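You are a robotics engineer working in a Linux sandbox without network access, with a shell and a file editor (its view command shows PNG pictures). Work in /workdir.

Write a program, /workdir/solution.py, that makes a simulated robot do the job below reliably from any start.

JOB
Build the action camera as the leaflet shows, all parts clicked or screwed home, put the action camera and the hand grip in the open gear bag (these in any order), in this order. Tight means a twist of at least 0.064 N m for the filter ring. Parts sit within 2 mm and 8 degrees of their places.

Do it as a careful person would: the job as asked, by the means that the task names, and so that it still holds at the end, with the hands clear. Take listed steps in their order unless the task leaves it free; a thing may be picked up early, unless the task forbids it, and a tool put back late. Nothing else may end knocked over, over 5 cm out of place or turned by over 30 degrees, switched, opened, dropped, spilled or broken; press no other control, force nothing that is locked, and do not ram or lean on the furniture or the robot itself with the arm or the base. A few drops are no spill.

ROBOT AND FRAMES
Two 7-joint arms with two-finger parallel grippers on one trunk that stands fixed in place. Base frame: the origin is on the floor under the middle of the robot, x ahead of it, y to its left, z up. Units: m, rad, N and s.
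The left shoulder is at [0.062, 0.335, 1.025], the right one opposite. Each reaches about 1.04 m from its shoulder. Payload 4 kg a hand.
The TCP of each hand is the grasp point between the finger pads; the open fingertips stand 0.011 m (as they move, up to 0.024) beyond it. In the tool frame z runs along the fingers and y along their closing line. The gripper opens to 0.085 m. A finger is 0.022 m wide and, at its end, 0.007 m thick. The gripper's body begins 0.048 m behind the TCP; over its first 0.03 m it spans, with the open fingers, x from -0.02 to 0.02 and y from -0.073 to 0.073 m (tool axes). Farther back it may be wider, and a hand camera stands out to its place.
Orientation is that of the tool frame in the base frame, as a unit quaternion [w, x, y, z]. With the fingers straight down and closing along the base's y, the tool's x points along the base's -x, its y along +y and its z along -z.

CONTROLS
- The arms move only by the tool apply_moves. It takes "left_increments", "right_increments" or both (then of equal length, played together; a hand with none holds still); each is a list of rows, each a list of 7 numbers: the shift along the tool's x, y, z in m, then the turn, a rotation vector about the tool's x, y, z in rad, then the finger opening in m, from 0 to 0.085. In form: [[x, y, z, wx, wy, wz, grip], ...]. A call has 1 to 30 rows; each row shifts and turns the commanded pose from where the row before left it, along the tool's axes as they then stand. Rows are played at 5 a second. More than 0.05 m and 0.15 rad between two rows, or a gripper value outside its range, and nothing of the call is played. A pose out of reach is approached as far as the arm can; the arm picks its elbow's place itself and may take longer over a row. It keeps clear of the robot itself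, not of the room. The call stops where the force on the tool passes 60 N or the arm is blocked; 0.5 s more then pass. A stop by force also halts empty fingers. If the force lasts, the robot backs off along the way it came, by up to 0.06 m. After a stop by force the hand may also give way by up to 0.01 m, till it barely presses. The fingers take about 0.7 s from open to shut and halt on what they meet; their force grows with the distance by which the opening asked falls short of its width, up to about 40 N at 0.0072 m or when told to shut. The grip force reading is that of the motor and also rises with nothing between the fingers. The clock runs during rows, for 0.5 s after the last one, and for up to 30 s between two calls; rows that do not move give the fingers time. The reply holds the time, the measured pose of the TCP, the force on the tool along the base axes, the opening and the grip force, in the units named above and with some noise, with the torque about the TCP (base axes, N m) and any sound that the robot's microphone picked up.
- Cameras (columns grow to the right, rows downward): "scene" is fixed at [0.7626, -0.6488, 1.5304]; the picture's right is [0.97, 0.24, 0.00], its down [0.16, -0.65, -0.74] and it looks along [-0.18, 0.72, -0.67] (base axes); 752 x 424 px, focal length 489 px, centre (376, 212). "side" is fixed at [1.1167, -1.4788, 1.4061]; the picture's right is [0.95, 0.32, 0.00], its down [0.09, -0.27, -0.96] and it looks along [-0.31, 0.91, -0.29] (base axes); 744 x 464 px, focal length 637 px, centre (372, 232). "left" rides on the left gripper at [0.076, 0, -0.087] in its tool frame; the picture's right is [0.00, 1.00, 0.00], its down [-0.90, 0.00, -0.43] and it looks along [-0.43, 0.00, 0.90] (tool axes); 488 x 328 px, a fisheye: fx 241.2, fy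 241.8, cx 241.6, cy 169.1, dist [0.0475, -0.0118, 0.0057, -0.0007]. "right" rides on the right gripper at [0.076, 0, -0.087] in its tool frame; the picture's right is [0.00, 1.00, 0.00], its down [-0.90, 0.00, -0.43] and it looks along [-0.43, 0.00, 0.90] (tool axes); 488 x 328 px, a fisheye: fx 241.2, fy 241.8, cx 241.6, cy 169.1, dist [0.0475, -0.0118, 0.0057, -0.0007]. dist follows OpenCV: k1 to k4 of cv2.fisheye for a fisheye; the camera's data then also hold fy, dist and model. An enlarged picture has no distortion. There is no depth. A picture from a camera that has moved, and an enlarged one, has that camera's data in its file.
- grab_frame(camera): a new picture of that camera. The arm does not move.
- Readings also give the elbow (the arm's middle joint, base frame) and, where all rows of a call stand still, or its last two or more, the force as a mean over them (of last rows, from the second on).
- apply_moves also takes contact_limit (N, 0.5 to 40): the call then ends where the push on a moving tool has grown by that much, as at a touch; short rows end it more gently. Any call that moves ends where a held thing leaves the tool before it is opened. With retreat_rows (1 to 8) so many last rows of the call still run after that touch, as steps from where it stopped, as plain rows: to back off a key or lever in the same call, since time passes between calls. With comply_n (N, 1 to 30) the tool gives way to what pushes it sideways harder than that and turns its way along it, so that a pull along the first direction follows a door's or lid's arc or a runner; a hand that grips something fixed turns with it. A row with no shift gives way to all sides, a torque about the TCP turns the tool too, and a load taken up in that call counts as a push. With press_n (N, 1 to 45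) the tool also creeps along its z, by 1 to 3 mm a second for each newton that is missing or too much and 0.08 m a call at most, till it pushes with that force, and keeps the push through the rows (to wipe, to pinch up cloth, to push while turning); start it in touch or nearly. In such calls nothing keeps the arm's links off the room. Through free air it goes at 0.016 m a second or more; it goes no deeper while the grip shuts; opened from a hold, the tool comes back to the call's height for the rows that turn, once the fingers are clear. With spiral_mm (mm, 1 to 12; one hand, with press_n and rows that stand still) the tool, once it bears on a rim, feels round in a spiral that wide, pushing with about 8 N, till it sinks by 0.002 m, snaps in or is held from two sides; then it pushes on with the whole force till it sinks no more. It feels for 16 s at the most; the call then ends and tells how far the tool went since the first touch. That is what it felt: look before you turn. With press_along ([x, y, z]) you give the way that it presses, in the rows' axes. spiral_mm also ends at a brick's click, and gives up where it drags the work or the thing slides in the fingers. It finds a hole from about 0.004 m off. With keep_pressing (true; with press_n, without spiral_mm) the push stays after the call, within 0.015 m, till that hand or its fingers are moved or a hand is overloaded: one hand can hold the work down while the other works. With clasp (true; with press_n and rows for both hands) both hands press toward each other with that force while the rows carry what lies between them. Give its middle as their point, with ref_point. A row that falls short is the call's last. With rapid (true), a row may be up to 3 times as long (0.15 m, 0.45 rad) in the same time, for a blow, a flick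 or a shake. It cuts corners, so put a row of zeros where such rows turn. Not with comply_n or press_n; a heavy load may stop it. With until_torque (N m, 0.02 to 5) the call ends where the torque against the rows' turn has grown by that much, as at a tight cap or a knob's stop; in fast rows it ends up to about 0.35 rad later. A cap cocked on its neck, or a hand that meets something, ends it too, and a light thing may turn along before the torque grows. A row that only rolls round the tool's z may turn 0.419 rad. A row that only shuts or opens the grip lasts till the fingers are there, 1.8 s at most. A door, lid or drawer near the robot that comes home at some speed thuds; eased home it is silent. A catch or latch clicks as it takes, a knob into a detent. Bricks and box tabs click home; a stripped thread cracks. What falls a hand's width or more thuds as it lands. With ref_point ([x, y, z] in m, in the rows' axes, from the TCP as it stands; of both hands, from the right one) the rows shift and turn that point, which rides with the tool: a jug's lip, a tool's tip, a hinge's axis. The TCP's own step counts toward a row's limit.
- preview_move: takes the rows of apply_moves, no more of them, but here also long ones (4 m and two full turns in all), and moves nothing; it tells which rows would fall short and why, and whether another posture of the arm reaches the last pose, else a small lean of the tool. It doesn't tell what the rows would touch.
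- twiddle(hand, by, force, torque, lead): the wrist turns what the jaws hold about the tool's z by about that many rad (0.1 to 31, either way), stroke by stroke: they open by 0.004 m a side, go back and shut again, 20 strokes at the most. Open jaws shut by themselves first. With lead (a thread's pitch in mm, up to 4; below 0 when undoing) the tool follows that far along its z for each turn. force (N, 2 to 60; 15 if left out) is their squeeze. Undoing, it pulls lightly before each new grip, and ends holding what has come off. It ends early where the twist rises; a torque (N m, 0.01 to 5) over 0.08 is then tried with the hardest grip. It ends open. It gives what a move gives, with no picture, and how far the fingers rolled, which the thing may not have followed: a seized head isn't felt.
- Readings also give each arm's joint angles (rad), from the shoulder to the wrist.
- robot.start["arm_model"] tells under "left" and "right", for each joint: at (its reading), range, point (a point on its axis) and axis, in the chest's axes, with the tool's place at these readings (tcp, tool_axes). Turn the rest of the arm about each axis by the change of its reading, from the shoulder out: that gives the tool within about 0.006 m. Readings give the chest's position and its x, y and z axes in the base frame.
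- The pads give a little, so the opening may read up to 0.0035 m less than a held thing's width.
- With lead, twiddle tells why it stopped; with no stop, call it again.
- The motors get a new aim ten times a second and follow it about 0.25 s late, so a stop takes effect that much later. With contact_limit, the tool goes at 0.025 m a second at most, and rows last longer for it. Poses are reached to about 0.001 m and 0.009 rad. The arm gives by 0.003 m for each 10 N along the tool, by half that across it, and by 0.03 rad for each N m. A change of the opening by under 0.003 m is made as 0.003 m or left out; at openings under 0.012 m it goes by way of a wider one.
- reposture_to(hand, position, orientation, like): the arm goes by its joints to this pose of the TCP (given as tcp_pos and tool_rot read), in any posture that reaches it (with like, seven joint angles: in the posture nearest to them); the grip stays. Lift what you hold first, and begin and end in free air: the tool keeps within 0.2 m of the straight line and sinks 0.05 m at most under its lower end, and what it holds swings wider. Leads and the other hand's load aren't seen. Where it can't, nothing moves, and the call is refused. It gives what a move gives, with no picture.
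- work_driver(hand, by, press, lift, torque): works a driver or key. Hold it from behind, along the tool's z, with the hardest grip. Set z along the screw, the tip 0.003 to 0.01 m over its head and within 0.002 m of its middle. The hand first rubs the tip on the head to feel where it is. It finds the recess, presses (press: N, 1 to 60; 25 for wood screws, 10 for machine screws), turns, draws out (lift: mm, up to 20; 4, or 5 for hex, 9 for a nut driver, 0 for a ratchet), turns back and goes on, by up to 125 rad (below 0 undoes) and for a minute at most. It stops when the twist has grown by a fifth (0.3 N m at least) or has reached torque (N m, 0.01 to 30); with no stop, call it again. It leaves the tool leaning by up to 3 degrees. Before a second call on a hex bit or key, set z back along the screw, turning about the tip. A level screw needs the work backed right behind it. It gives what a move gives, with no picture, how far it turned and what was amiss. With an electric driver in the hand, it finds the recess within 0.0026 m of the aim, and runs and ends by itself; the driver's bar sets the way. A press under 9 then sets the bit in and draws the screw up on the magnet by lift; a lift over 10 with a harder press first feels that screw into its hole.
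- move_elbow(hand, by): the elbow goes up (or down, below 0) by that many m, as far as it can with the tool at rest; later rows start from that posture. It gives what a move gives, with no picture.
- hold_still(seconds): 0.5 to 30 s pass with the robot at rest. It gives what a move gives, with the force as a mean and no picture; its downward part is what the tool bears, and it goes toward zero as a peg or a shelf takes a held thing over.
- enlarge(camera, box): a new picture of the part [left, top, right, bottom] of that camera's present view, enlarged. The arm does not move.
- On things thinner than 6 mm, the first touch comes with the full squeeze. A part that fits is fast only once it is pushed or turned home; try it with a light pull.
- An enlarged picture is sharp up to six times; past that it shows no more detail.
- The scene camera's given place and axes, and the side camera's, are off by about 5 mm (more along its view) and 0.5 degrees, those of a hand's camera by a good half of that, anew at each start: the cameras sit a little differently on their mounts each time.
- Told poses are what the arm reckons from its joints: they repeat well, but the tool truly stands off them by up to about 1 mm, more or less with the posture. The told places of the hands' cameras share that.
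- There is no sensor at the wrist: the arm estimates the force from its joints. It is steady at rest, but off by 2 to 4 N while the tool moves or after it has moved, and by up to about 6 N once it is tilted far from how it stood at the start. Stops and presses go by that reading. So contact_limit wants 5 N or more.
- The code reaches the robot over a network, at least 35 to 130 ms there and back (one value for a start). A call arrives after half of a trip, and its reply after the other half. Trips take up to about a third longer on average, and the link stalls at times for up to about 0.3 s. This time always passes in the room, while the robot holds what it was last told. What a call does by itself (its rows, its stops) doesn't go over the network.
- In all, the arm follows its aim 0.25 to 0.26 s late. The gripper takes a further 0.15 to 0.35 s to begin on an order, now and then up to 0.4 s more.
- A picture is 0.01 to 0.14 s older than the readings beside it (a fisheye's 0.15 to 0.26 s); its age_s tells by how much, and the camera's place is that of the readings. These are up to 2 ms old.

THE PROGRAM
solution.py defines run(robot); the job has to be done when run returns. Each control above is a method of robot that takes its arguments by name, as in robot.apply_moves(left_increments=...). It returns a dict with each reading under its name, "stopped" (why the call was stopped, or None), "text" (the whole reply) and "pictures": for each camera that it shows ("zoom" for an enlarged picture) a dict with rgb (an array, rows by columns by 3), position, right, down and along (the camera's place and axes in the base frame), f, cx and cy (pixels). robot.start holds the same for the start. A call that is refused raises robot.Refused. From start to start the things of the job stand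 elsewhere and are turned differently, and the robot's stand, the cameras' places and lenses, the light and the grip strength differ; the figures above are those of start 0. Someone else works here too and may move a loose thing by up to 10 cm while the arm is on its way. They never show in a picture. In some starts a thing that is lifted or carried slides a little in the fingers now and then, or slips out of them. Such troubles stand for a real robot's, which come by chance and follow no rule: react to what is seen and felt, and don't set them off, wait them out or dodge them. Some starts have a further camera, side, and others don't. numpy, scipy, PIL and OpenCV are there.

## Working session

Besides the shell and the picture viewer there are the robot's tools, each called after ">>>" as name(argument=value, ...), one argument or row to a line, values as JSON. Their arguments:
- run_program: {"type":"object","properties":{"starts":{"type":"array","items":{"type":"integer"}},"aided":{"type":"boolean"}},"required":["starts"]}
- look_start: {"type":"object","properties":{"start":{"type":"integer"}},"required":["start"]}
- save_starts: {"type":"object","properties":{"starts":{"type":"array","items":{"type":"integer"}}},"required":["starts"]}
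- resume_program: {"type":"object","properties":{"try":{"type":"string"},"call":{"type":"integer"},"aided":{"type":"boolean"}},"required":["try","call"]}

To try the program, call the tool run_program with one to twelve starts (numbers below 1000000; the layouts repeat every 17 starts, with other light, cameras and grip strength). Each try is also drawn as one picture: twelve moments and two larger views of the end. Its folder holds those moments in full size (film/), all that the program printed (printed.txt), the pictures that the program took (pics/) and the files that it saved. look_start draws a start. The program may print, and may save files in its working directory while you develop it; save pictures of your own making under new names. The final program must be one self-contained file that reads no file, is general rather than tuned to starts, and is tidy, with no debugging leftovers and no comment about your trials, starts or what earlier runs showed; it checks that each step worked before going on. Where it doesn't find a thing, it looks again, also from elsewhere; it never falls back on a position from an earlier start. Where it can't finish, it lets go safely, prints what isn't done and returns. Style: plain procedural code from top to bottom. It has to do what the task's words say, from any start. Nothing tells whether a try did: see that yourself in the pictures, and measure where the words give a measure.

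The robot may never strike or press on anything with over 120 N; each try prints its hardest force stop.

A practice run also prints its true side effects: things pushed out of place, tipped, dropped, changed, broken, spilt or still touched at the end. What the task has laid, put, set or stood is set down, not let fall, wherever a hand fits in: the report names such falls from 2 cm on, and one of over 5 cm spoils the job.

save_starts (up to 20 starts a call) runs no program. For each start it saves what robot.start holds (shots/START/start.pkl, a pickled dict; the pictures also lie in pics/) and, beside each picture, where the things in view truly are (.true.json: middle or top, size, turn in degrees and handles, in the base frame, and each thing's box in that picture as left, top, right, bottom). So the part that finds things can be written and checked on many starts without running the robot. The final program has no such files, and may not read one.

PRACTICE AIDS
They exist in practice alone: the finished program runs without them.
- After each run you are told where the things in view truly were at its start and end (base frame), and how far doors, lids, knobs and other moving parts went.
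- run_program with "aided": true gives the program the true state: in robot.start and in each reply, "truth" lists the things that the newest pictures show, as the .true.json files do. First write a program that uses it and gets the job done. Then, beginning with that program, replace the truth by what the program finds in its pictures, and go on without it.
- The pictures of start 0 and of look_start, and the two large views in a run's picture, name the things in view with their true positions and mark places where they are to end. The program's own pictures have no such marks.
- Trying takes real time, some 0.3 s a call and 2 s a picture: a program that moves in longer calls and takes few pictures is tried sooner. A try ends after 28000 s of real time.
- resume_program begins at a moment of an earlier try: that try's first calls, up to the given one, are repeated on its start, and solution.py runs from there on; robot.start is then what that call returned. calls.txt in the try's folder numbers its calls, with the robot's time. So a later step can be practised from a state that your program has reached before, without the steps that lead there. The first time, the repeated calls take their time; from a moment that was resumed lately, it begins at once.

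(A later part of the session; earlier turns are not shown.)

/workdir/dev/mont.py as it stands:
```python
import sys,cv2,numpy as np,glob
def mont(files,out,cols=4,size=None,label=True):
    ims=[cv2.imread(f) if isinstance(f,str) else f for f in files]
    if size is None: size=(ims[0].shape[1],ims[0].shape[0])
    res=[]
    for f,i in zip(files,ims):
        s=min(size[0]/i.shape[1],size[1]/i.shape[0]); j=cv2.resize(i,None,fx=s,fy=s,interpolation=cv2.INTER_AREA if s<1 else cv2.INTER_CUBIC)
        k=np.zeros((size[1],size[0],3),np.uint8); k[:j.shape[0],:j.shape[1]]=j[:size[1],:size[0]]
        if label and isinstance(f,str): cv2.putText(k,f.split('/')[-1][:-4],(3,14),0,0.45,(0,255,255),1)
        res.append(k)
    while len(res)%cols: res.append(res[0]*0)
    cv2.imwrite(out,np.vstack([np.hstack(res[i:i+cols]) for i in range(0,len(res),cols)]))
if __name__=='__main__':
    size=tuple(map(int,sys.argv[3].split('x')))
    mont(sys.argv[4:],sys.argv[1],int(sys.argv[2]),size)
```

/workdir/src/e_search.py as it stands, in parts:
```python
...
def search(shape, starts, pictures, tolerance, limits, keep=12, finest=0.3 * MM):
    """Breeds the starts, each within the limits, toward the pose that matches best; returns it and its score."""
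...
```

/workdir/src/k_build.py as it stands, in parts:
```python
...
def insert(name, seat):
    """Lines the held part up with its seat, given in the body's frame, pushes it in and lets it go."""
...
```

>>> run_program(
  starts=[143,144,145,146,147,148,149,150,151,152,153,154],
)

```text
start 143: the program ran to its end; ended at 829 s after 431 calls; force stops 0; side effects: none; picture: runs/034_start143/film.png
truly, at the start (base frame, m): action camera middle [0.359, 0.015, 0.756], turned 168.0 degrees; memory card middle [0.445, 0.08, 0.761], turned -90.0 degrees; camera battery middle [0.566, 0.174, 0.752], turned -45.0 degrees; lens module middle [0.493, -0.201, 0.767], turned -177.0 degrees; front cover middle [0.435, -0.175, 0.76], turned -90.0 degrees; filter ring middle [0.337, -0.131, 0.754], turned -7.0 degrees; lens cap middle [0.35, -0.227, 0.754], turned -90.0 degrees; shutter cap middle [0.415, -0.04, 0.753], turned -131.0 degrees; open gear bag middle [0.71, 0.185, 0.794]; hand grip middle [0.423, 0.259, 0.757], turned 1.0 degrees; camera leaflet middle [0.669, -0.114, 0.873], turned -90.0 degrees; small work board middle [0.4, -0.05, 0.749], turned -90.0 degrees
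truly, at the end (base frame, m): action camera middle [0.712, 0.184, 0.748], turned -180.0 degrees; memory card middle [0.684, 0.184, 0.757], turned 0.0 degrees; camera battery middle [0.698, 0.185, 0.757], turned 0.0 degrees; lens module middle [0.728, 0.184, 0.763], turned 179.0 degrees; front cover middle [0.712, 0.184, 0.766], turned 179.0 degrees; filter ring middle [0.728, 0.184, 0.778], turned 34.0 degrees; lens cap middle [0.728, 0.184, 0.781], turned 45.0 degrees; shutter cap middle [0.692, 0.184, 0.777], turned -82.0 degrees; open gear bag middle [0.71, 0.185, 0.794]; hand grip middle [0.711, 0.236, 0.79], turned -96.0 degrees
truly, parts that move: cabin door lever turns from 0 (shut) to 40 (open) degrees: -0 at the start, -0 to -0 on the way, -0 at the end
done

start 144: the program ran to its end; ended at 855 s after 453 calls; force stops 0; side effects: none; picture: runs/034_start144/film.png
truly, at the start (base frame, m): action camera middle [0.668, -0.1, 0.756], turned -72.0 degrees; memory card middle [0.612, 0.018, 0.761], turned -45.0 degrees; camera battery middle [0.489, 0.052, 0.761], turned -58.0 degrees; lens module middle [0.599, -0.186, 0.764], turned 52.0 degrees; front cover middle [0.785, -0.17, 0.76], turned -45.0 degrees; filter ring middle [0.706, -0.173, 0.754], turned 120.0 degrees; lens cap middle [0.762, -0.267, 0.754], turned -45.0 degrees; shutter cap middle [0.707, -0.239, 0.753], turned 13.0 degrees; open gear bag middle [0.725, 0.28, 0.794]; hand grip middle [0.474, -0.108, 0.789], turned -17.0 degrees; small work board middle [0.672, -0.106, 0.749], turned -45.0 degrees
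truly, at the end (base frame, m): action camera middle [0.73, 0.284, 0.748], turned -133.0 degrees; memory card middle [0.709, 0.262, 0.757], turned -133.0 degrees; camera battery middle [0.72, 0.274, 0.757], turned 47.0 degrees; lens module middle [0.74, 0.295, 0.763], turned -133.0 degrees; front cover middle [0.73, 0.284, 0.766], turned -132.0 degrees; filter ring middle [0.74, 0.295, 0.778], turned 63.0 degrees; lens cap middle [0.74, 0.295, 0.781], turned 32.0 degrees; shutter cap middle [0.716, 0.269, 0.777], turned 18.0 degrees; open gear bag middle [0.725, 0.28, 0.794]; hand grip middle [0.692, 0.316, 0.79], turned 36.0 degrees; cabin door lever middle [0.679, 0.624, 1.021], turned to -0.0 degrees (shut 0.0, open 40.0)
truly, parts that move: cabin door lever turns from 0 (shut) to 40 (open) degrees: -0 at the start, -0 to -0 on the way, -0 at the end
done

start 145: the program ran to its end; ended at 868 s after 468 calls; force stops 0; side effects: none; picture: runs/034_start145/film.png
truly, at the start (base frame, m): action camera middle [0.575, -0.042, 0.756], turned -101.0 degrees; memory card middle [0.541, 0.018, 0.761], turned -45.0 degrees; camera battery middle [0.528, 0.128, 0.756], turned 139.0 degrees; lens module middle [0.519, -0.151, 0.767], turned -67.0 degrees; front cover middle [0.714, -0.17, 0.76], turned -45.0 degrees; filter ring middle [0.588, -0.18, 0.754], turned 83.0 degrees; lens cap middle [0.691, -0.267, 0.754], turned -45.0 degrees; shutter cap middle [0.626, -0.121, 0.753], turned -26.0 degrees; open gear bag middle [0.654, 0.28, 0.794]; hand grip middle [0.524, 0.06, 0.798], turned 81.0 degrees
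truly, at the end (base frame, m): action camera middle [0.655, 0.281, 0.748], turned 44.0 degrees; memory card middle [0.676, 0.302, 0.757], turned 44.0 degrees; camera battery middle [0.665, 0.29, 0.757], turned -136.0 degrees; lens module middle [0.644, 0.27, 0.763], turned -137.0 degrees; front cover middle [0.655, 0.281, 0.766], turned 44.0 degrees; filter ring middle [0.644, 0.27, 0.778], turned -131.0 degrees; lens cap middle [0.644, 0.27, 0.781], turned 159.0 degrees; shutter cap middle [0.669, 0.295, 0.777], turned 164.0 degrees; open gear bag middle [0.654, 0.28, 0.794]; hand grip middle [0.622, 0.318, 0.79], turned 155.0 degrees; cabin door lever middle [0.608, 0.624, 1.021], turned to -0.0 degrees (shut 0.0, open 40.0); cabin door middle [0.404, 0.828, 0.999], turned to 0.0 degrees (shut 0.0, open 100.0)
truly, parts that move: cabin door lever turns from 0 (shut) to 40 (open) degrees: -0 at the start, -0 to -0 on the way, -0 at the end; cabin door turns from 0 (shut) to 100 (open) degrees: 0 at the start, 0 to 0 on the way, 0 at the end
done

start 146: the program ran to its end; ended at 983 s after 537 calls; force stops 0; side effects: none; picture: runs/034_start146/film.png
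truly, at the start (base frame, m): action camera middle [0.446, -0.054, 0.756], turned 122.0 degrees; memory card middle [0.545, 0.08, 0.761], turned -90.0 degrees; camera battery middle [0.349, 0.092, 0.752], turned -150.0 degrees; lens module middle [0.575, 0.02, 0.767], turned 24.0 degrees; front cover middle [0.535, -0.175, 0.76], turned -90.0 degrees; filter ring middle [0.475, -0.162, 0.754], turned -136.0 degrees; lens cap middle [0.465, -0.234, 0.754], turned 17.0 degrees; shutter cap middle [0.532, -0.045, 0.753], turned 151.0 degrees; open gear bag middle [0.81, 0.185, 0.794]; hand grip middle [0.458, 0.221, 0.789], turned -173.0 degrees; small work board middle [0.5, -0.05, 0.749], turned -90.0 degrees
truly, at the end (base frame, m): action camera middle [0.81, 0.186, 0.748], turned 3.0 degrees; memory card middle [0.839, 0.188, 0.757], turned -177.0 degrees; camera battery middle [0.825, 0.187, 0.757], turned -177.0 degrees; lens module middle [0.795, 0.186, 0.763], turned 2.0 degrees; front cover middle [0.81, 0.186, 0.766], turned 3.0 degrees; filter ring middle [0.795, 0.186, 0.778], turned -140.0 degrees; lens cap middle [0.795, 0.186, 0.781], turned 56.0 degrees; shutter cap middle [0.83, 0.187, 0.777], turned 174.0 degrees; open gear bag middle [0.81, 0.185, 0.794]; hand grip middle [0.826, 0.133, 0.79], turned -157.0 degrees
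truly, parts that move: cabin door lever turns from 0 (shut) to 40 (open) degrees: -0 at the start, -0 to -0 on the way, -0 at the end
done

start 147: the program ran to its end; ended at 1218 s after 626 calls; force stops 0; side effects: none; picture: runs/034_start147/film.png
truly, at the start (base frame, m): action camera middle [0.652, -0.044, 0.756], turned -45.0 degrees; memory card middle [0.606, 0.094, 0.761], turned -45.0 degrees; camera battery middle [0.664, 0.13, 0.747], turned 37.0 degrees; lens module middle [0.685, 0.013, 0.767], turned -37.0 degrees; front cover middle [0.779, -0.093, 0.76], turned -45.0 degrees; filter ring middle [0.699, -0.098, 0.754], turned -18.0 degrees; lens cap middle [0.756, -0.19, 0.754], turned -45.0 degrees; shutter cap middle [0.747, -0.142, 0.753], turned -166.0 degrees; open gear bag middle [0.725, 0.35, 0.794]; hand grip middle [0.584, 0.129, 0.798], turned 146.0 degrees
truly, at the end (base frame, m): action camera middle [0.729, 0.352, 0.748], turned -136.0 degrees; memory card middle [0.708, 0.332, 0.757], turned -136.0 degrees; camera battery middle [0.719, 0.342, 0.757], turned -136.0 degrees; lens module middle [0.74, 0.363, 0.763], turned -136.0 degrees; front cover middle [0.729, 0.352, 0.766], turned -135.0 degrees; filter ring middle [0.74, 0.363, 0.778], turned -86.0 degrees; lens cap middle [0.74, 0.363, 0.781], turned 11.0 degrees; shutter cap middle [0.715, 0.338, 0.777], turned -150.0 degrees; open gear bag middle [0.725, 0.35, 0.794]; hand grip middle [0.692, 0.387, 0.79], turned 133.0 degrees
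truly, parts that move: cabin door lever turns from 0 (shut) to 40 (open) degrees: -0 at the start, -0 to -0 on the way, -0 at the end
memory card: the memory card slipped out of the fingers
lens module: the lens module isn't in its place
done

start 148: the program ran to its end; ended at 805 s after 450 calls; force stops 0; side effects: none; picture: runs/034_start148/film.png
truly, at the start (base frame, m): action camera middle [0.575, -0.159, 0.756], turned -85.0 degrees; memory card middle [0.541, 0.018, 0.761], turned -45.0 degrees; camera battery middle [0.334, 0.013, 0.752], turned -71.0 degrees; lens module middle [0.689, -0.07, 0.767], turned 80.0 degrees; front cover middle [0.753, -0.22, 0.76], turned 120.0 degrees; filter ring middle [0.587, -0.041, 0.754], turned -153.0 degrees; lens cap middle [0.691, -0.267, 0.754], turned -45.0 degrees; shutter cap middle [0.648, -0.178, 0.753], turned -77.0 degrees; open gear bag middle [0.654, 0.28, 0.794]; hand grip middle [0.435, -0.071, 0.798], turned -159.0 degrees; small work board middle [0.601, -0.106, 0.749], turned -45.0 degrees
truly, at the end (base frame, m): action camera middle [0.655, 0.281, 0.748], turned -135.0 degrees; memory card middle [0.635, 0.261, 0.757], turned -135.0 degrees; camera battery middle [0.645, 0.271, 0.757], turned -135.0 degrees; lens module middle [0.666, 0.292, 0.763], turned 45.0 degrees; front cover middle [0.655, 0.281, 0.766], turned -135.0 degrees; filter ring middle [0.666, 0.292, 0.778], turned -131.0 degrees; lens cap middle [0.666, 0.292, 0.781], turned 86.0 degrees; shutter cap middle [0.641, 0.267, 0.777], turned -42.0 degrees; open gear bag middle [0.654, 0.28, 0.794]; hand grip middle [0.625, 0.311, 0.79], turned 165.0 degrees; cabin door lever middle [0.608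, 0.624, 1.021], turned to -0.0 degrees (shut 0.0, open 40.0); cabin door middle [0.404, 0.828, 0.999], turned to 0.0 degrees (shut 0.0, open 100.0)
truly, parts that move: cabin door lever turns from 0 (shut) to 40 (open) degrees: -0 at the start, -0 to -0 on the way, -0 at the end; cabin door turns from 0 (shut) to 100 (open) degrees: 0 at the start, 0 to 0 on the way, 0 at the end
done

start 149: the program ran to its end; ended at 1090 s after 586 calls; force stops 0; side effects: none; picture: runs/034_start149/film.png
truly, at the start (base frame, m): action camera middle [0.652, -0.055, 0.756], turned -138.0 degrees; memory card middle [0.576, 0.053, 0.761], turned -45.0 degrees; camera battery middle [0.667, 0.124, 0.752], turned -100.0 degrees; lens module middle [0.52, -0.078, 0.767], turned -72.0 degrees; front cover middle [0.75, -0.134, 0.76], turned -45.0 degrees; filter ring middle [0.661, -0.166, 0.754], turned -45.0 degrees; lens cap middle [0.726, -0.231, 0.754], turned -45.0 degrees; shutter cap middle [0.687, -0.213, 0.753], turned -128.0 degrees; open gear bag middle [0.69, 0.315, 0.794]; hand grip middle [0.457, 0.05, 0.798], turned -78.0 degrees
truly, at the end (base frame, m): action camera middle [0.69, 0.315, 0.748], turned -133.0 degrees; memory card middle [0.67, 0.295, 0.757], turned -133.0 degrees; camera battery middle [0.681, 0.305, 0.757], turned 47.0 degrees; lens module middle [0.701, 0.326, 0.763], turned -133.0 degrees; front cover middle [0.69, 0.315, 0.766], turned -132.0 degrees; filter ring middle [0.701, 0.326, 0.778], turned -25.0 degrees; lens cap middle [0.701, 0.326, 0.781], turned 88.0 degrees; shutter cap middle [0.677, 0.3, 0.777], turned 84.0 degrees; open gear bag middle [0.69, 0.315, 0.794]; hand grip middle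 [0.66, 0.347, 0.79], turned -152.0 degrees; cabin door lever middle [0.644, 0.66, 1.021], turned to -0.0 degrees (shut 0.0, open 40.0)
truly, parts that move: cabin door lever turns from 0 (shut) to 40 (open) degrees: -0 at the start, -0 to -0 on the way, -0 at the end
body: the body slipped out of the fingers
hand grip: the hand grip slipped out of the fingers
done

start 150: the program ran to its end; ended at 863 s after 462 calls; force stops 0; side effects: none; picture: runs/034_start150/film.png
truly, at the start (base frame, m): action camera middle [0.682, -0.066, 0.756], turned -61.0 degrees; memory card middle [0.576, 0.053, 0.761], turned -45.0 degrees; camera battery middle [0.507, 0.206, 0.752], turned 124.0 degrees; lens module middle [0.647, 0.03, 0.767], turned -136.0 degrees; front cover middle [0.75, -0.134, 0.76], turned -45.0 degrees; filter ring middle [0.661, -0.166, 0.754], turned -45.0 degrees; lens cap middle [0.711, -0.219, 0.754], turned -145.0 degrees; shutter cap middle [0.62, 0.002, 0.753], turned 142.0 degrees; open gear bag middle [0.69, 0.315, 0.794]; hand grip middle [0.52, 0.057, 0.798], turned -78.0 degrees
truly, at the end (base frame, m): action camera middle [0.691, 0.319, 0.748], turned 44.0 degrees; memory card middle [0.713, 0.34, 0.757], turned -136.0 degrees; camera battery middle [0.702, 0.329, 0.757], turned 44.0 degrees; lens module middle [0.68, 0.308, 0.763], turned -136.0 degrees; front cover middle [0.691, 0.319, 0.766], turned 44.0 degrees; filter ring middle [0.68, 0.308, 0.778], turned -28.0 degrees; lens cap middle [0.68, 0.308, 0.781], turned 0.0 degrees; shutter cap middle [0.706, 0.333, 0.777], turned -41.0 degrees; open gear bag middle [0.69, 0.315, 0.794]; hand grip middle [0.657, 0.35, 0.79], turned -15.0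 degrees; cabin door lever middle [0.644, 0.66, 1.021], turned to -0.0 degrees (shut 0.0, open 40.0)
truly, parts that move: cabin door lever turns from 0 (shut) to 40 (open) degrees: -0 at the start, -0 to -0 on the way, -0 at the end
done

start 151: the program ran to its end; ended at 832 s after 455 calls; force stops 0; side effects: none; picture: runs/034_start151/film.png
truly, at the start (base frame, m): action camera middle [0.544, -0.144, 0.756], turned 59.0 degrees; memory card middle [0.576, -0.018, 0.761], turned -45.0 degrees; camera battery middle [0.419, -0.095, 0.752], turned 73.0 degrees; lens module middle [0.677, -0.116, 0.767], turned 69.0 degrees; front cover middle [0.728, -0.197, 0.76], turned 59.0 degrees; filter ring middle [0.661, -0.237, 0.754], turned -45.0 degrees; lens cap middle [0.746, -0.299, 0.754], turned -103.0 degrees; shutter cap middle [0.617, -0.127, 0.753], turned -38.0 degrees; open gear bag middle [0.69, 0.244, 0.794]; hand grip middle [0.505, 0.107, 0.789], turned 81.0 degrees
truly, at the end (base frame, m): action camera middle [0.691, 0.246, 0.748], turned 44.0 degrees; memory card middle [0.711, 0.266, 0.757], turned 44.0 degrees; camera battery middle [0.701, 0.256, 0.757], turned 44.0 degrees; lens module middle [0.68, 0.235, 0.763], turned 44.0 degrees; front cover middle [0.691, 0.246, 0.766], turned 45.0 degrees; filter ring middle [0.68, 0.235, 0.778], turned -9.0 degrees; lens cap middle [0.68, 0.235, 0.781], turned 32.0 degrees; shutter cap middle [0.705, 0.26, 0.777], turned 128.0 degrees; open gear bag middle [0.69, 0.244, 0.794]; hand grip middle [0.658, 0.28, 0.79], turned 25.0 degrees; cabin door lever middle [0.644, 0.589, 1.021], turned to -0.0 degrees (shut 0.0, open 40.0); cabin door middle [0.439,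 0.793, 0.999], turned to 0.0 degrees (shut 0.0, open 100.0)
truly, parts that move: cabin door lever turns from 0 (shut) to 40 (open) degrees: -0 at the start, -0 to -0 on the way, -0 at the end; cabin door turns from 0 (shut) to 100 (open) degrees: 0 at the start, 0 to 0 on the way, 0 at the end
done

start 152: the program ran to its end; ended at 844 s after 447 calls; force stops 0; side effects: none; picture: runs/034_start152/film.png
truly, at the start (base frame, m): action camera middle [0.547, -0.073, 0.756], turned -175.0 degrees; memory card middle [0.576, 0.053, 0.761], turned -45.0 degrees; camera battery middle [0.387, -0.012, 0.752], turned -96.0 degrees; lens module middle [0.67, -0.006, 0.767], turned -111.0 degrees; front cover middle [0.718, -0.109, 0.76], turned 140.0 degrees; filter ring middle [0.654, -0.179, 0.754], turned -104.0 degrees; lens cap middle [0.726, -0.231, 0.754], turned -45.0 degrees; shutter cap middle [0.739, -0.189, 0.753], turned 35.0 degrees; open gear bag middle [0.69, 0.315, 0.794]; hand grip middle [0.412, 0.101, 0.789], turned 147.0 degrees; small work board middle [0.636, -0.071, 0.749], turned -45.0 degrees
truly, at the end (base frame, m): action camera middle [0.693, 0.318, 0.748], turned -134.0 degrees; memory card middle [0.674, 0.298, 0.757], turned -134.0 degrees; camera battery middle [0.684, 0.309, 0.757], turned -134.0 degrees; lens module middle [0.704, 0.329, 0.763], turned -136.0 degrees; front cover middle [0.693, 0.318, 0.766], turned -135.0 degrees; filter ring middle [0.704, 0.329, 0.778], turned -87.0 degrees; lens cap middle [0.704, 0.329, 0.781], turned 94.0 degrees; shutter cap middle [0.679, 0.304, 0.777], turned -122.0 degrees; open gear bag middle [0.69, 0.315, 0.794]; hand grip middle [0.657,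 0.351, 0.79], turned -59.0 degrees; cabin door lever middle [0.644, 0.66, 1.021], turned to -0.0 degrees (shut 0.0, open 40.0)
truly, parts that move: cabin door lever turns from 0 (shut) to 40 (open) degrees: -0 at the start, -0 to -0 on the way, -0 at the end
done

start 153: the program ran to its end; ended at 935 s after 499 calls; force stops 0; side effects: none; picture: runs/034_start153/film.png
truly, at the start (base frame, m): action camera middle [0.629, -0.033, 0.756], turned 123.0 degrees; memory card middle [0.541, 0.088, 0.761], turned -45.0 degrees; camera battery middle [0.531, 0.244, 0.752], turned 129.0 degrees; lens module middle [0.704, 0.006, 0.766], turned -73.0 degrees; front cover middle [0.754, -0.132, 0.76], turned 141.0 degrees; filter ring middle [0.626, -0.131, 0.754], turned -45.0 degrees; lens cap middle [0.691, -0.196, 0.754], turned -45.0 degrees; shutter cap middle [0.572, -0.094, 0.753], turned -160.0 degrees; open gear bag middle [0.654, 0.35, 0.794]; hand grip middle [0.429, 0.061, 0.798], turned 2.0 degrees; small work board middle [0.601, -0.035, 0.749], turned -45.0 degrees
truly, at the end (base frame, m): action camera middle [0.657, 0.355, 0.748], turned -133.0 degrees; memory card middle [0.637, 0.333, 0.757], turned -133.0 degrees; camera battery middle [0.648, 0.344, 0.757], turned -133.0 degrees; lens module middle [0.668, 0.366, 0.763], turned -133.0 degrees; front cover middle [0.657, 0.355, 0.766], turned -133.0 degrees; filter ring middle [0.668, 0.366, 0.778], turned -24.0 degrees; lens cap middle [0.668, 0.366, 0.781], turned 105.0 degrees; shutter cap middle [0.644, 0.34, 0.777], turned 56.0 degrees; open gear bag middle [0.654, 0.35, 0.794]; hand grip middle [0.622, 0.386, 0.79], turned 120.0 degrees; cabin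 door lever middle [0.608, 0.695, 1.021], turned to -0.0 degrees (shut 0.0, open 40.0)
truly, parts that move: cabin door lever turns from 0 (shut) to 40 (open) degrees: -0 at the start, -0 to -0 on the way, -0 at the end
done

start 154: the program ran to its end; ended at 891 s after 456 calls; force stops 0; side effects: none; picture: runs/034_start154/film.png
truly, at the start (base frame, m): action camera middle [0.52, -0.122, 0.756], turned -7.0 degrees; memory card middle [0.506, 0.053, 0.761], turned -45.0 degrees; camera battery middle [0.387, 0.132, 0.747], turned -30.0 degrees; lens module middle [0.62, 0.025, 0.764], turned -106.0 degrees; front cover middle [0.663, -0.13, 0.76], turned 106.0 degrees; filter ring middle [0.59, -0.166, 0.754], turned -45.0 degrees; lens cap middle [0.655, -0.231, 0.754], turned -45.0 degrees; shutter cap middle [0.707, -0.18, 0.753], turned 34.0 degrees; open gear bag middle [0.619, 0.315, 0.794]; hand grip middle [0.498, 0.207, 0.789], turned -66.0 degrees; small work board middle [0.566, -0.071, 0.749], turned -45.0 degrees
truly, at the end (base frame, m): action camera middle [0.621, 0.318, 0.748], turned 46.0 degrees; memory card middle [0.641, 0.338, 0.757], turned 46.0 degrees; camera battery middle [0.631, 0.328, 0.757], turned 46.0 degrees; lens module middle [0.61, 0.307, 0.763], turned -135.0 degrees; front cover middle [0.621, 0.318, 0.766], turned 45.0 degrees; filter ring middle [0.61, 0.307, 0.778], turned -11.0 degrees; lens cap middle [0.61, 0.307, 0.781], turned 71.0 degrees; shutter cap middle [0.635, 0.332, 0.777], turned 71.0 degrees; open gear bag middle [0.619, 0.315, 0.794]; hand grip middle [0.585, 0.352, 0.79], turned -147.0 degrees; cabin door lever middle [0.573, 0.66, 1.021], turned to -0.0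 degrees (shut 0.0, open 40.0)
truly, parts that move: cabin door lever turns from 0 (shut) to 40 (open) degrees: -0 at the start, -0 to -0 on the way, -0 at the end
done
```

View /workdir/runs/034_start147/film.png

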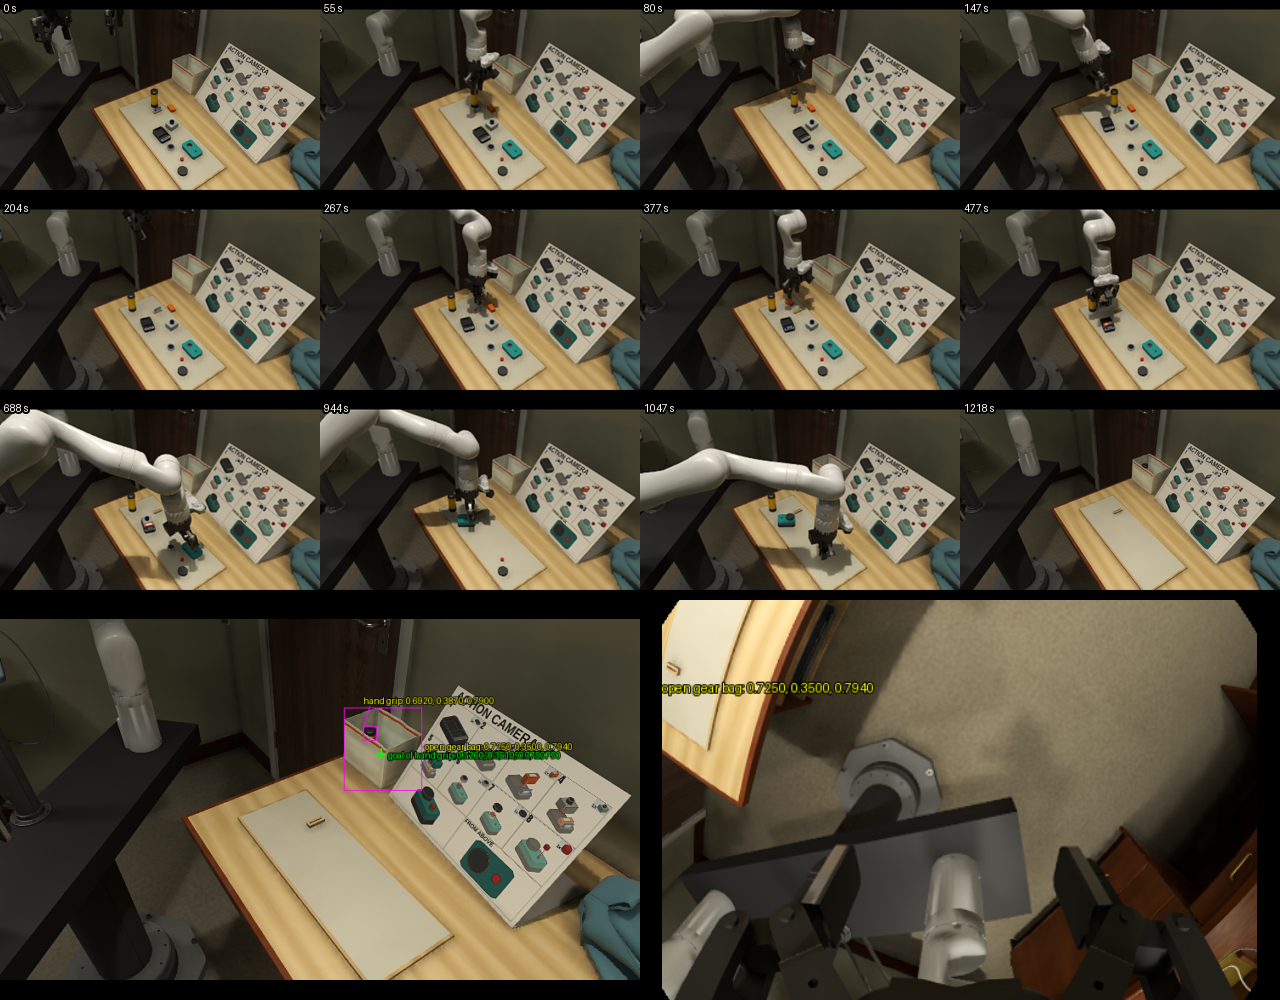

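View /workdir/runs/034_start149/film.png

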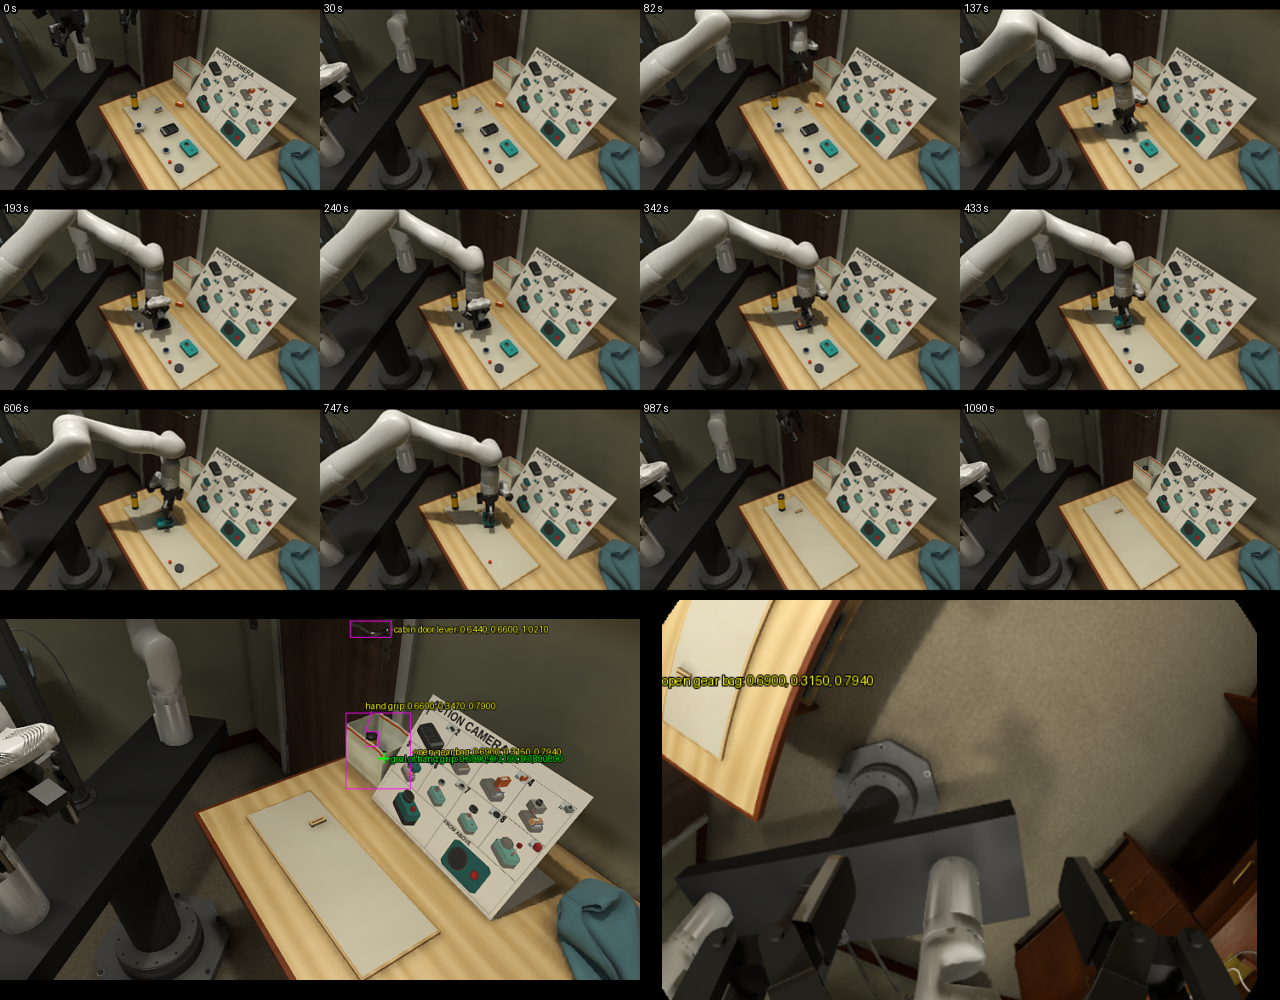

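```bash
cd /workdir; head -5 runs/034_start147/calls.txt; ls runs/034_start147/pics | grep png | wc -l; ls runs/034_start147/pics | head -8; grep -n -i -E "snap|click|thud|heard|left the" runs/034_start147/calls.txt | cut -c1-170 | head -30; cat dev/see.py
```

```text
1 6.6 s apply_moves
2 7.8 s apply_moves
3 13.6 s apply_moves
4 13.7 s enlarge
5 16.9 s apply_moves
154
000_left.json
000_left.png
000_right.json
000_right.png
000_scene.json
000_scene.png
000_side.json
000_side.png
# usage: see.py run out cols size n[:by] ...   overlays the last fit of each kind on picture n
import sys,pickle,glob,cv2,numpy as np
sys.path.insert(0,'/workdir/dev')
from mont import mont
for _f in sorted(glob.glob('/workdir/src/[a-f]_*.py')): exec(compile(open(_f).read(),_f,'exec'))
def loadrun(run):
    d=glob.glob(f'/workdir/runs/{run}*')[0]
    meta,fits=pickle.load(open(d+'/fits.pkl','rb'))
    files=sorted(glob.glob(d+'/pics/*_zoom.png'),key=lambda f:int(f.split('/')[-1].split('_')[0]))
    return d,meta,fits,files[len(files)-len(meta):]
def picture_of(meta,files,n):
    m=meta[n-1]; rgb=cv2.imread(files[n-1])[...,::-1]
    tint=m['tint'] if m['tint'] is not None else np.float32(1)
    return dict(m,rgb=rgb,image=(cv2.GaussianBlur(rgb.astype(np.float32),(0,0),0.7)/tint).astype(np.float32),blinds=[],free=np.ones(rgb.shape[:2],bool))
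def draw(pic,fits,s=2,gamma=0.6):
    im=np.ascontiguousarray((255*(pic['rgb']/255.)**gamma).astype('uint8')[...,::-1]); im=cv2.resize(im,None,fx=s,fy=s,interpolation=cv2.INTER_CUBIC)
    for f in fits:
        cam=f['tool']@f['mount']; view=inverse(cam)@f['pose']; e=visible_edges(f['shape'],inverse(view)[:3,3])
        e=e[~hidden(carry(f['pose'],e[:,:3]),cam[:3,3],f['blinds'],0.0005)]
        u=pixels(pic,carry(view,e[:,:3])); k=inside(pic,u,0); e=e[k]; u=u[k]
        if not len(u): continue
        n=unit(pixels(pic,carry(view,e[:,:3]+MM*e[:,3:6]))-u)[:,::-1]*(1,-1)
        o,t=edge_offsets(pic,u,n,1.0)
        for q,tt in zip(u,t): cv2.circle(im,tuple(int(v) for v in np.round(((q+.5)*s-.5)*16)),20,(0,255,0) if tt>0.4 else (0,0,255),-1,cv2.LINE_AA,4)
    cv2.putText(im,f"{pic['n']} "+' '.join(f"{f['by']} {f['share']:.2f}" for f in fits),(5,22),0,0.7,(0,255,255),2)
    return im
if __name__=='__main__':
    d,meta,fits,files=loadrun(sys.argv[1]); ims=[]
    for a in sys.argv[4:]:
        n=int(a.rstrip('-')); best={}
        for f in fits:
            if f['n']==n and not a.endswith('-') and (f['by'] not in best or f['share']>best[f['by']]['share']): best[f['by']]=f
        ims.append(draw(picture_of(meta,files,n),list(best.values())))
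    mont(ims,'/tmp/v.png',int(sys.argv[2]),(int(sys.argv[3]),)*2)
```

```bash
cd /workdir; cat > dev/zooms.py <<'E'
import sys,glob,cv2,numpy as np
sys.path.insert(0,'/workdir/dev')
from mont import mont
d=glob.glob(f'/workdir/runs/{sys.argv[1]}*')[0]; a,b=float(sys.argv[2]),float(sys.argv[3])
calls=[l.split() for l in open(d+'/calls.txt')]
times=[(int(c[0]),float(c[1])) for c in calls if c[3]=='enlarge']
files=sorted(glob.glob(d+'/pics/*_zoom.png'),key=lambda f:int(f.split('/')[-1].split('_')[0]))
ims=[]
for (n,t),f in zip(times,files):
    if a<=t<=b:
        im=cv2.imread(f); im=cv2.resize((255*(im/255.)**0.7).astype('uint8'),(400,400),interpolation=cv2.INTER_AREA)
        cv2.putText(im,f"{n} {t:.0f}s",(5,30),0,1,(0,255,255),2); ims.append(im)
print(len(ims)); mont(ims,'/tmp/v.png',int(sys.argv[4]),(int(sys.argv[5]),)*2)
E
python3 dev/zooms.py 034_start147 465 660 6 260
```

```text
23
```

View /tmp/v.png

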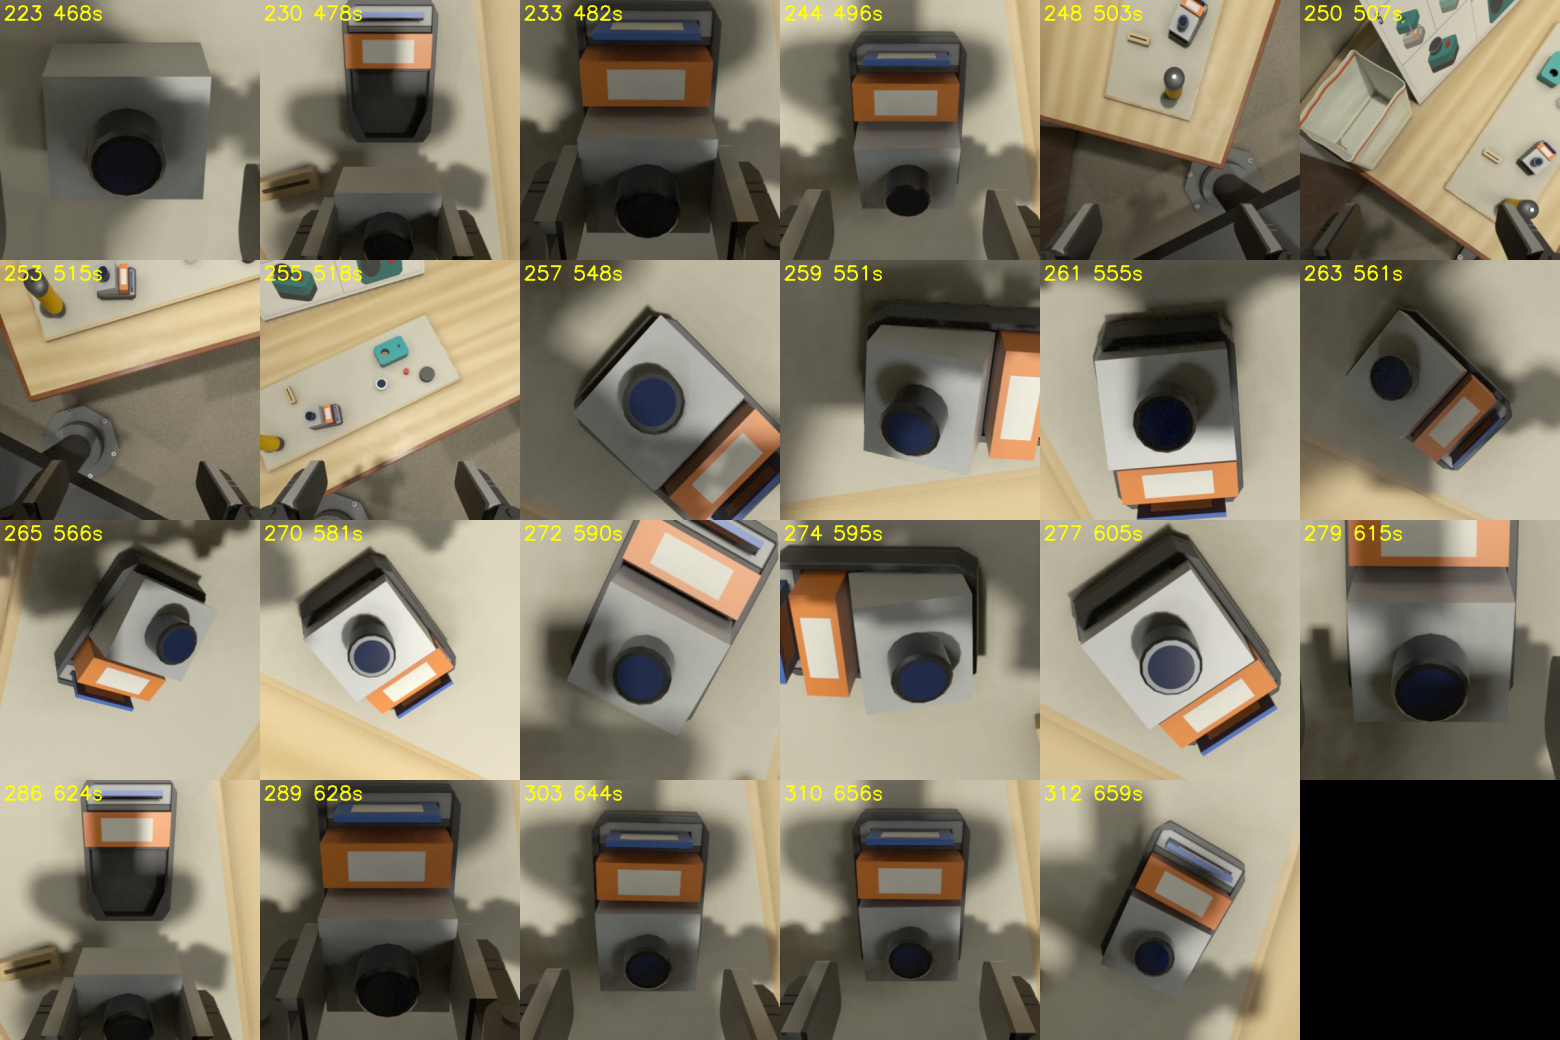

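```bash
cd /workdir; ls pics | head; ls runs | head -8; ls runs/001*/pics runs/002*/pics 2>/dev/null | grep png | head -40; ls /tmp/*.png
```

```text
002_start0
003_start2
004_start4
005_start4
006_start4
007_start4
008_start4
009_start4
000_left.png
000_right.png
000_scene.png
000_side.png
001_zoom.png
002_zoom.png
003_zoom.png
004_zoom.png
005_zoom.png
006_zoom.png
007_zoom.png
008_zoom.png
009_zoom.png
/tmp/a.png
/tmp/b.png
/tmp/m.png
/tmp/m0.png
/tmp/m1.png
/tmp/m2.png
/tmp/route00.png
/tmp/route01.png
/tmp/route02.png
/tmp/route03.png
/tmp/route04.png
/tmp/route05.png
/tmp/route06.png
/tmp/route07.png
/tmp/route08.png
/tmp/route09.png
/tmp/route10.png
/tmp/route11.png
/tmp/route12.png
/tmp/route13.png
/tmp/route14.png
/tmp/route15.png
/tmp/route16.png
/tmp/v.png
/tmp/v1.png
/tmp/v2.png
/tmp/v3.png
```

```bash
cd /workdir; python3 - <<'E'
import sys,glob,cv2
sys.path.insert(0,'dev')
from mont import mont
mont([cv2.imread(f) for f in sorted(glob.glob('runs/002*/pics/*_zoom.png'))],'/tmp/v.png',3,(500,380))
E
```

```text
(no output)
```

View /tmp/v.png

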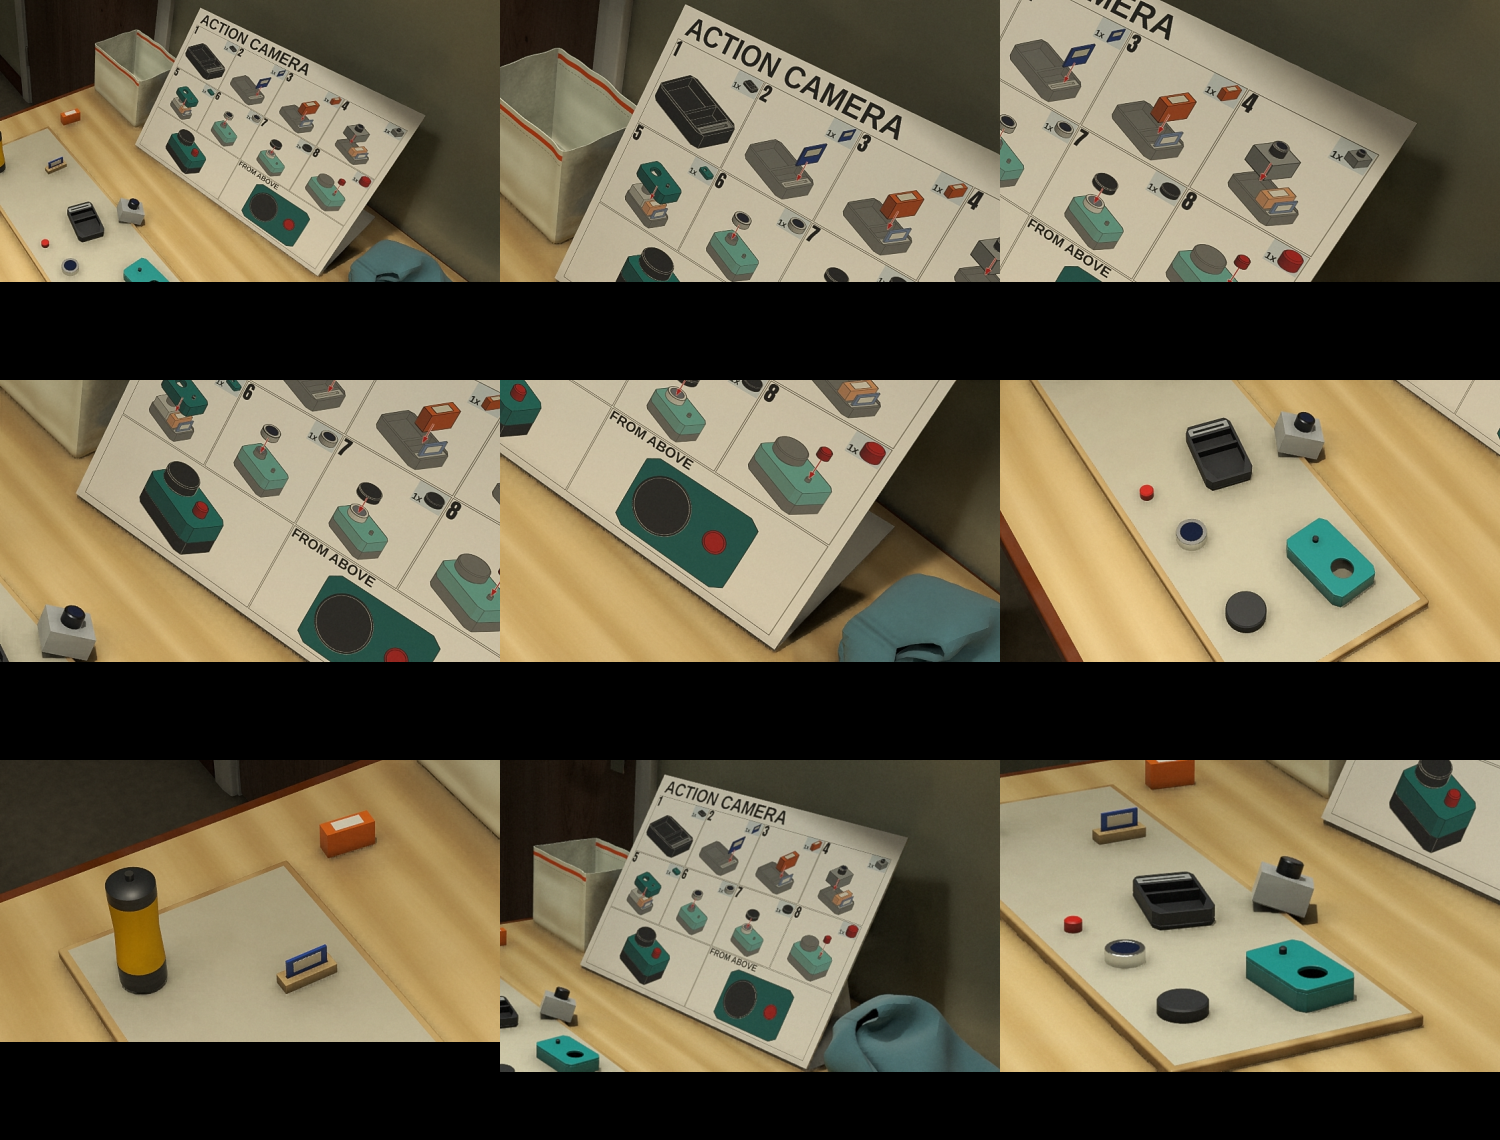

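```bash
cd /workdir; python3 - <<'E'
import glob,re,collections
H=collections.defaultdict(collections.Counter); F=collections.defaultdict(collections.Counter); N=collections.Counter()
for f in sorted(glob.glob('runs/*/log.txt')):
    part=None
    for l in open(f):
        m=re.search(r'> (?:fit|pack) (.*)',l)
        if m: part=m.group(1).strip()
        if '> insert' in l: N[part]+=1
        m=re.search(r"'(heard[^']*)",l)
        if m: H[part][re.sub(r'[\d.]+','#',m.group(1))[:70]]+=1
        m=re.search(r' press (\d+)',l)
        if m: F[part][int(m.group(1))]+=1
for p in N: print(p,N[p],dict(H[p].most_common(4)),sorted(F[p].items()))
E
grep -l -i "press" runs/00*/printed.txt; grep -h -i -E "heard|press" runs/00[3-6]*/printed.txt | cut -c1-200 | head -30
```

```text
memory card 161 {} [(10, 172)]
battery 66 {} [(10, 59)]
lens module 63 {'heard: snap': 51} [(10, 53), (18, 90), (26, 32), (33, 4)]
front cover 57 {'heard: snap': 48} [(10, 58), (18, 76), (26, 27), (33, 2)]
filter ring 62 {} [(10, 108), (15, 925)]
lens cap 44 {'heard: snap': 41} [(10, 47), (18, 63), (26, 22), (33, 3)]
shutter cap 44 {'heard: snap': 40} [(10, 40), (18, 63), (26, 25), (33, 6)]
runs/005_start4/printed.txt
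runs/006_start4/printed.txt
press d mm [0. 0. 0.] deg [-0.11  0.    0.  ] at [ 560.2 -219.6  763.8] [-2.9, -0.9, 14.8] None 44.1 0.0
press d mm [0.  0.1 0. ] deg [-0.11 -0.11  0.  ] at [ 560.2 -219.5  763.8] [-7.4, -2.6, 29.8] None 48.1 0.0
press 15: p=[568.6 -83.9 790.2] yaw=-65.3 F=[-2.7, -2.5, 14.4] T=[0.06, 0.03, 0.09] w=0.0019 t=39.0 []
press 25: p=[569.4 -83.4 790. ] yaw=-65.3 F=[-4.0, -3.4, 25.0] T=[0.03, 0.1, 0.09] w=0.0019 t=41.2 []
press 35: p=[570.6 -82.6 789.9] yaw=-65.3 F=[-5.3, -4.7, 34.2] T=[0.03, 0.13, 0.1] w=0.0019 t=43.3 []
press 15: p=[560.  -89.9 789. ] yaw=-154.7 F=[-1.6, 3.3, 15.4] T=[-0.34, 0.31, -0.03] w=0.0403 t=79.5 []
press 25: p=[561.  -90.2 788.6] yaw=-154.7 F=[-2.7, 2.3, 24.6] T=[-0.3, 0.36, -0.02] w=0.0403 t=81.7 []
press 35: p=[562.3 -90.  788. ] yaw=-154.7 F=[-4.8, 0.3, 34.3] T=[-0.31, 0.37, 0.0] w=0.0403 t=83.8 []
press 15: p=[533.5 -98.  794. ] yaw=-155.6 F=[-2.0, -4.5, 13.6] T=[-0.1, 0.0, -0.06] w=0.0407 t=118.3 []
press 25: p=[533.8 -97.7 793.8] yaw=-155.5 F=[-5.7, -5.7, 24.7] T=[-0.08, 0.13, -0.02] w=0.0407 t=120.5 []
press 35: p=[534.1 -97.4 789.1] yaw=-155.5 F=[-8.9, -6.3, 34.7] T=[-0.26, 0.19, 0.03] w=0.0407 t=122.6 ['heard: snap']
press 15: p=[551.9 -91.3 790. ] yaw=23.4 F=[-3.1, 2.9, 14.3] T=[-0.34, 0.07, -0.04] w=0.0479 t=169.3 []
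press 25: p=[552.6 -91.3 788.8] yaw=23.4 F=[-5.1, 1.7, 25.4] T=[-0.4, 0.23, -0.04] w=0.0479 t=171.4 ['heard: snap']
press 35: p=[554.1 -91.5 788.6] yaw=23.4 F=[-6.2, 1.4, 34.8] T=[-0.41, 0.33, -0.03] w=0.0479 t=173.6 []
```

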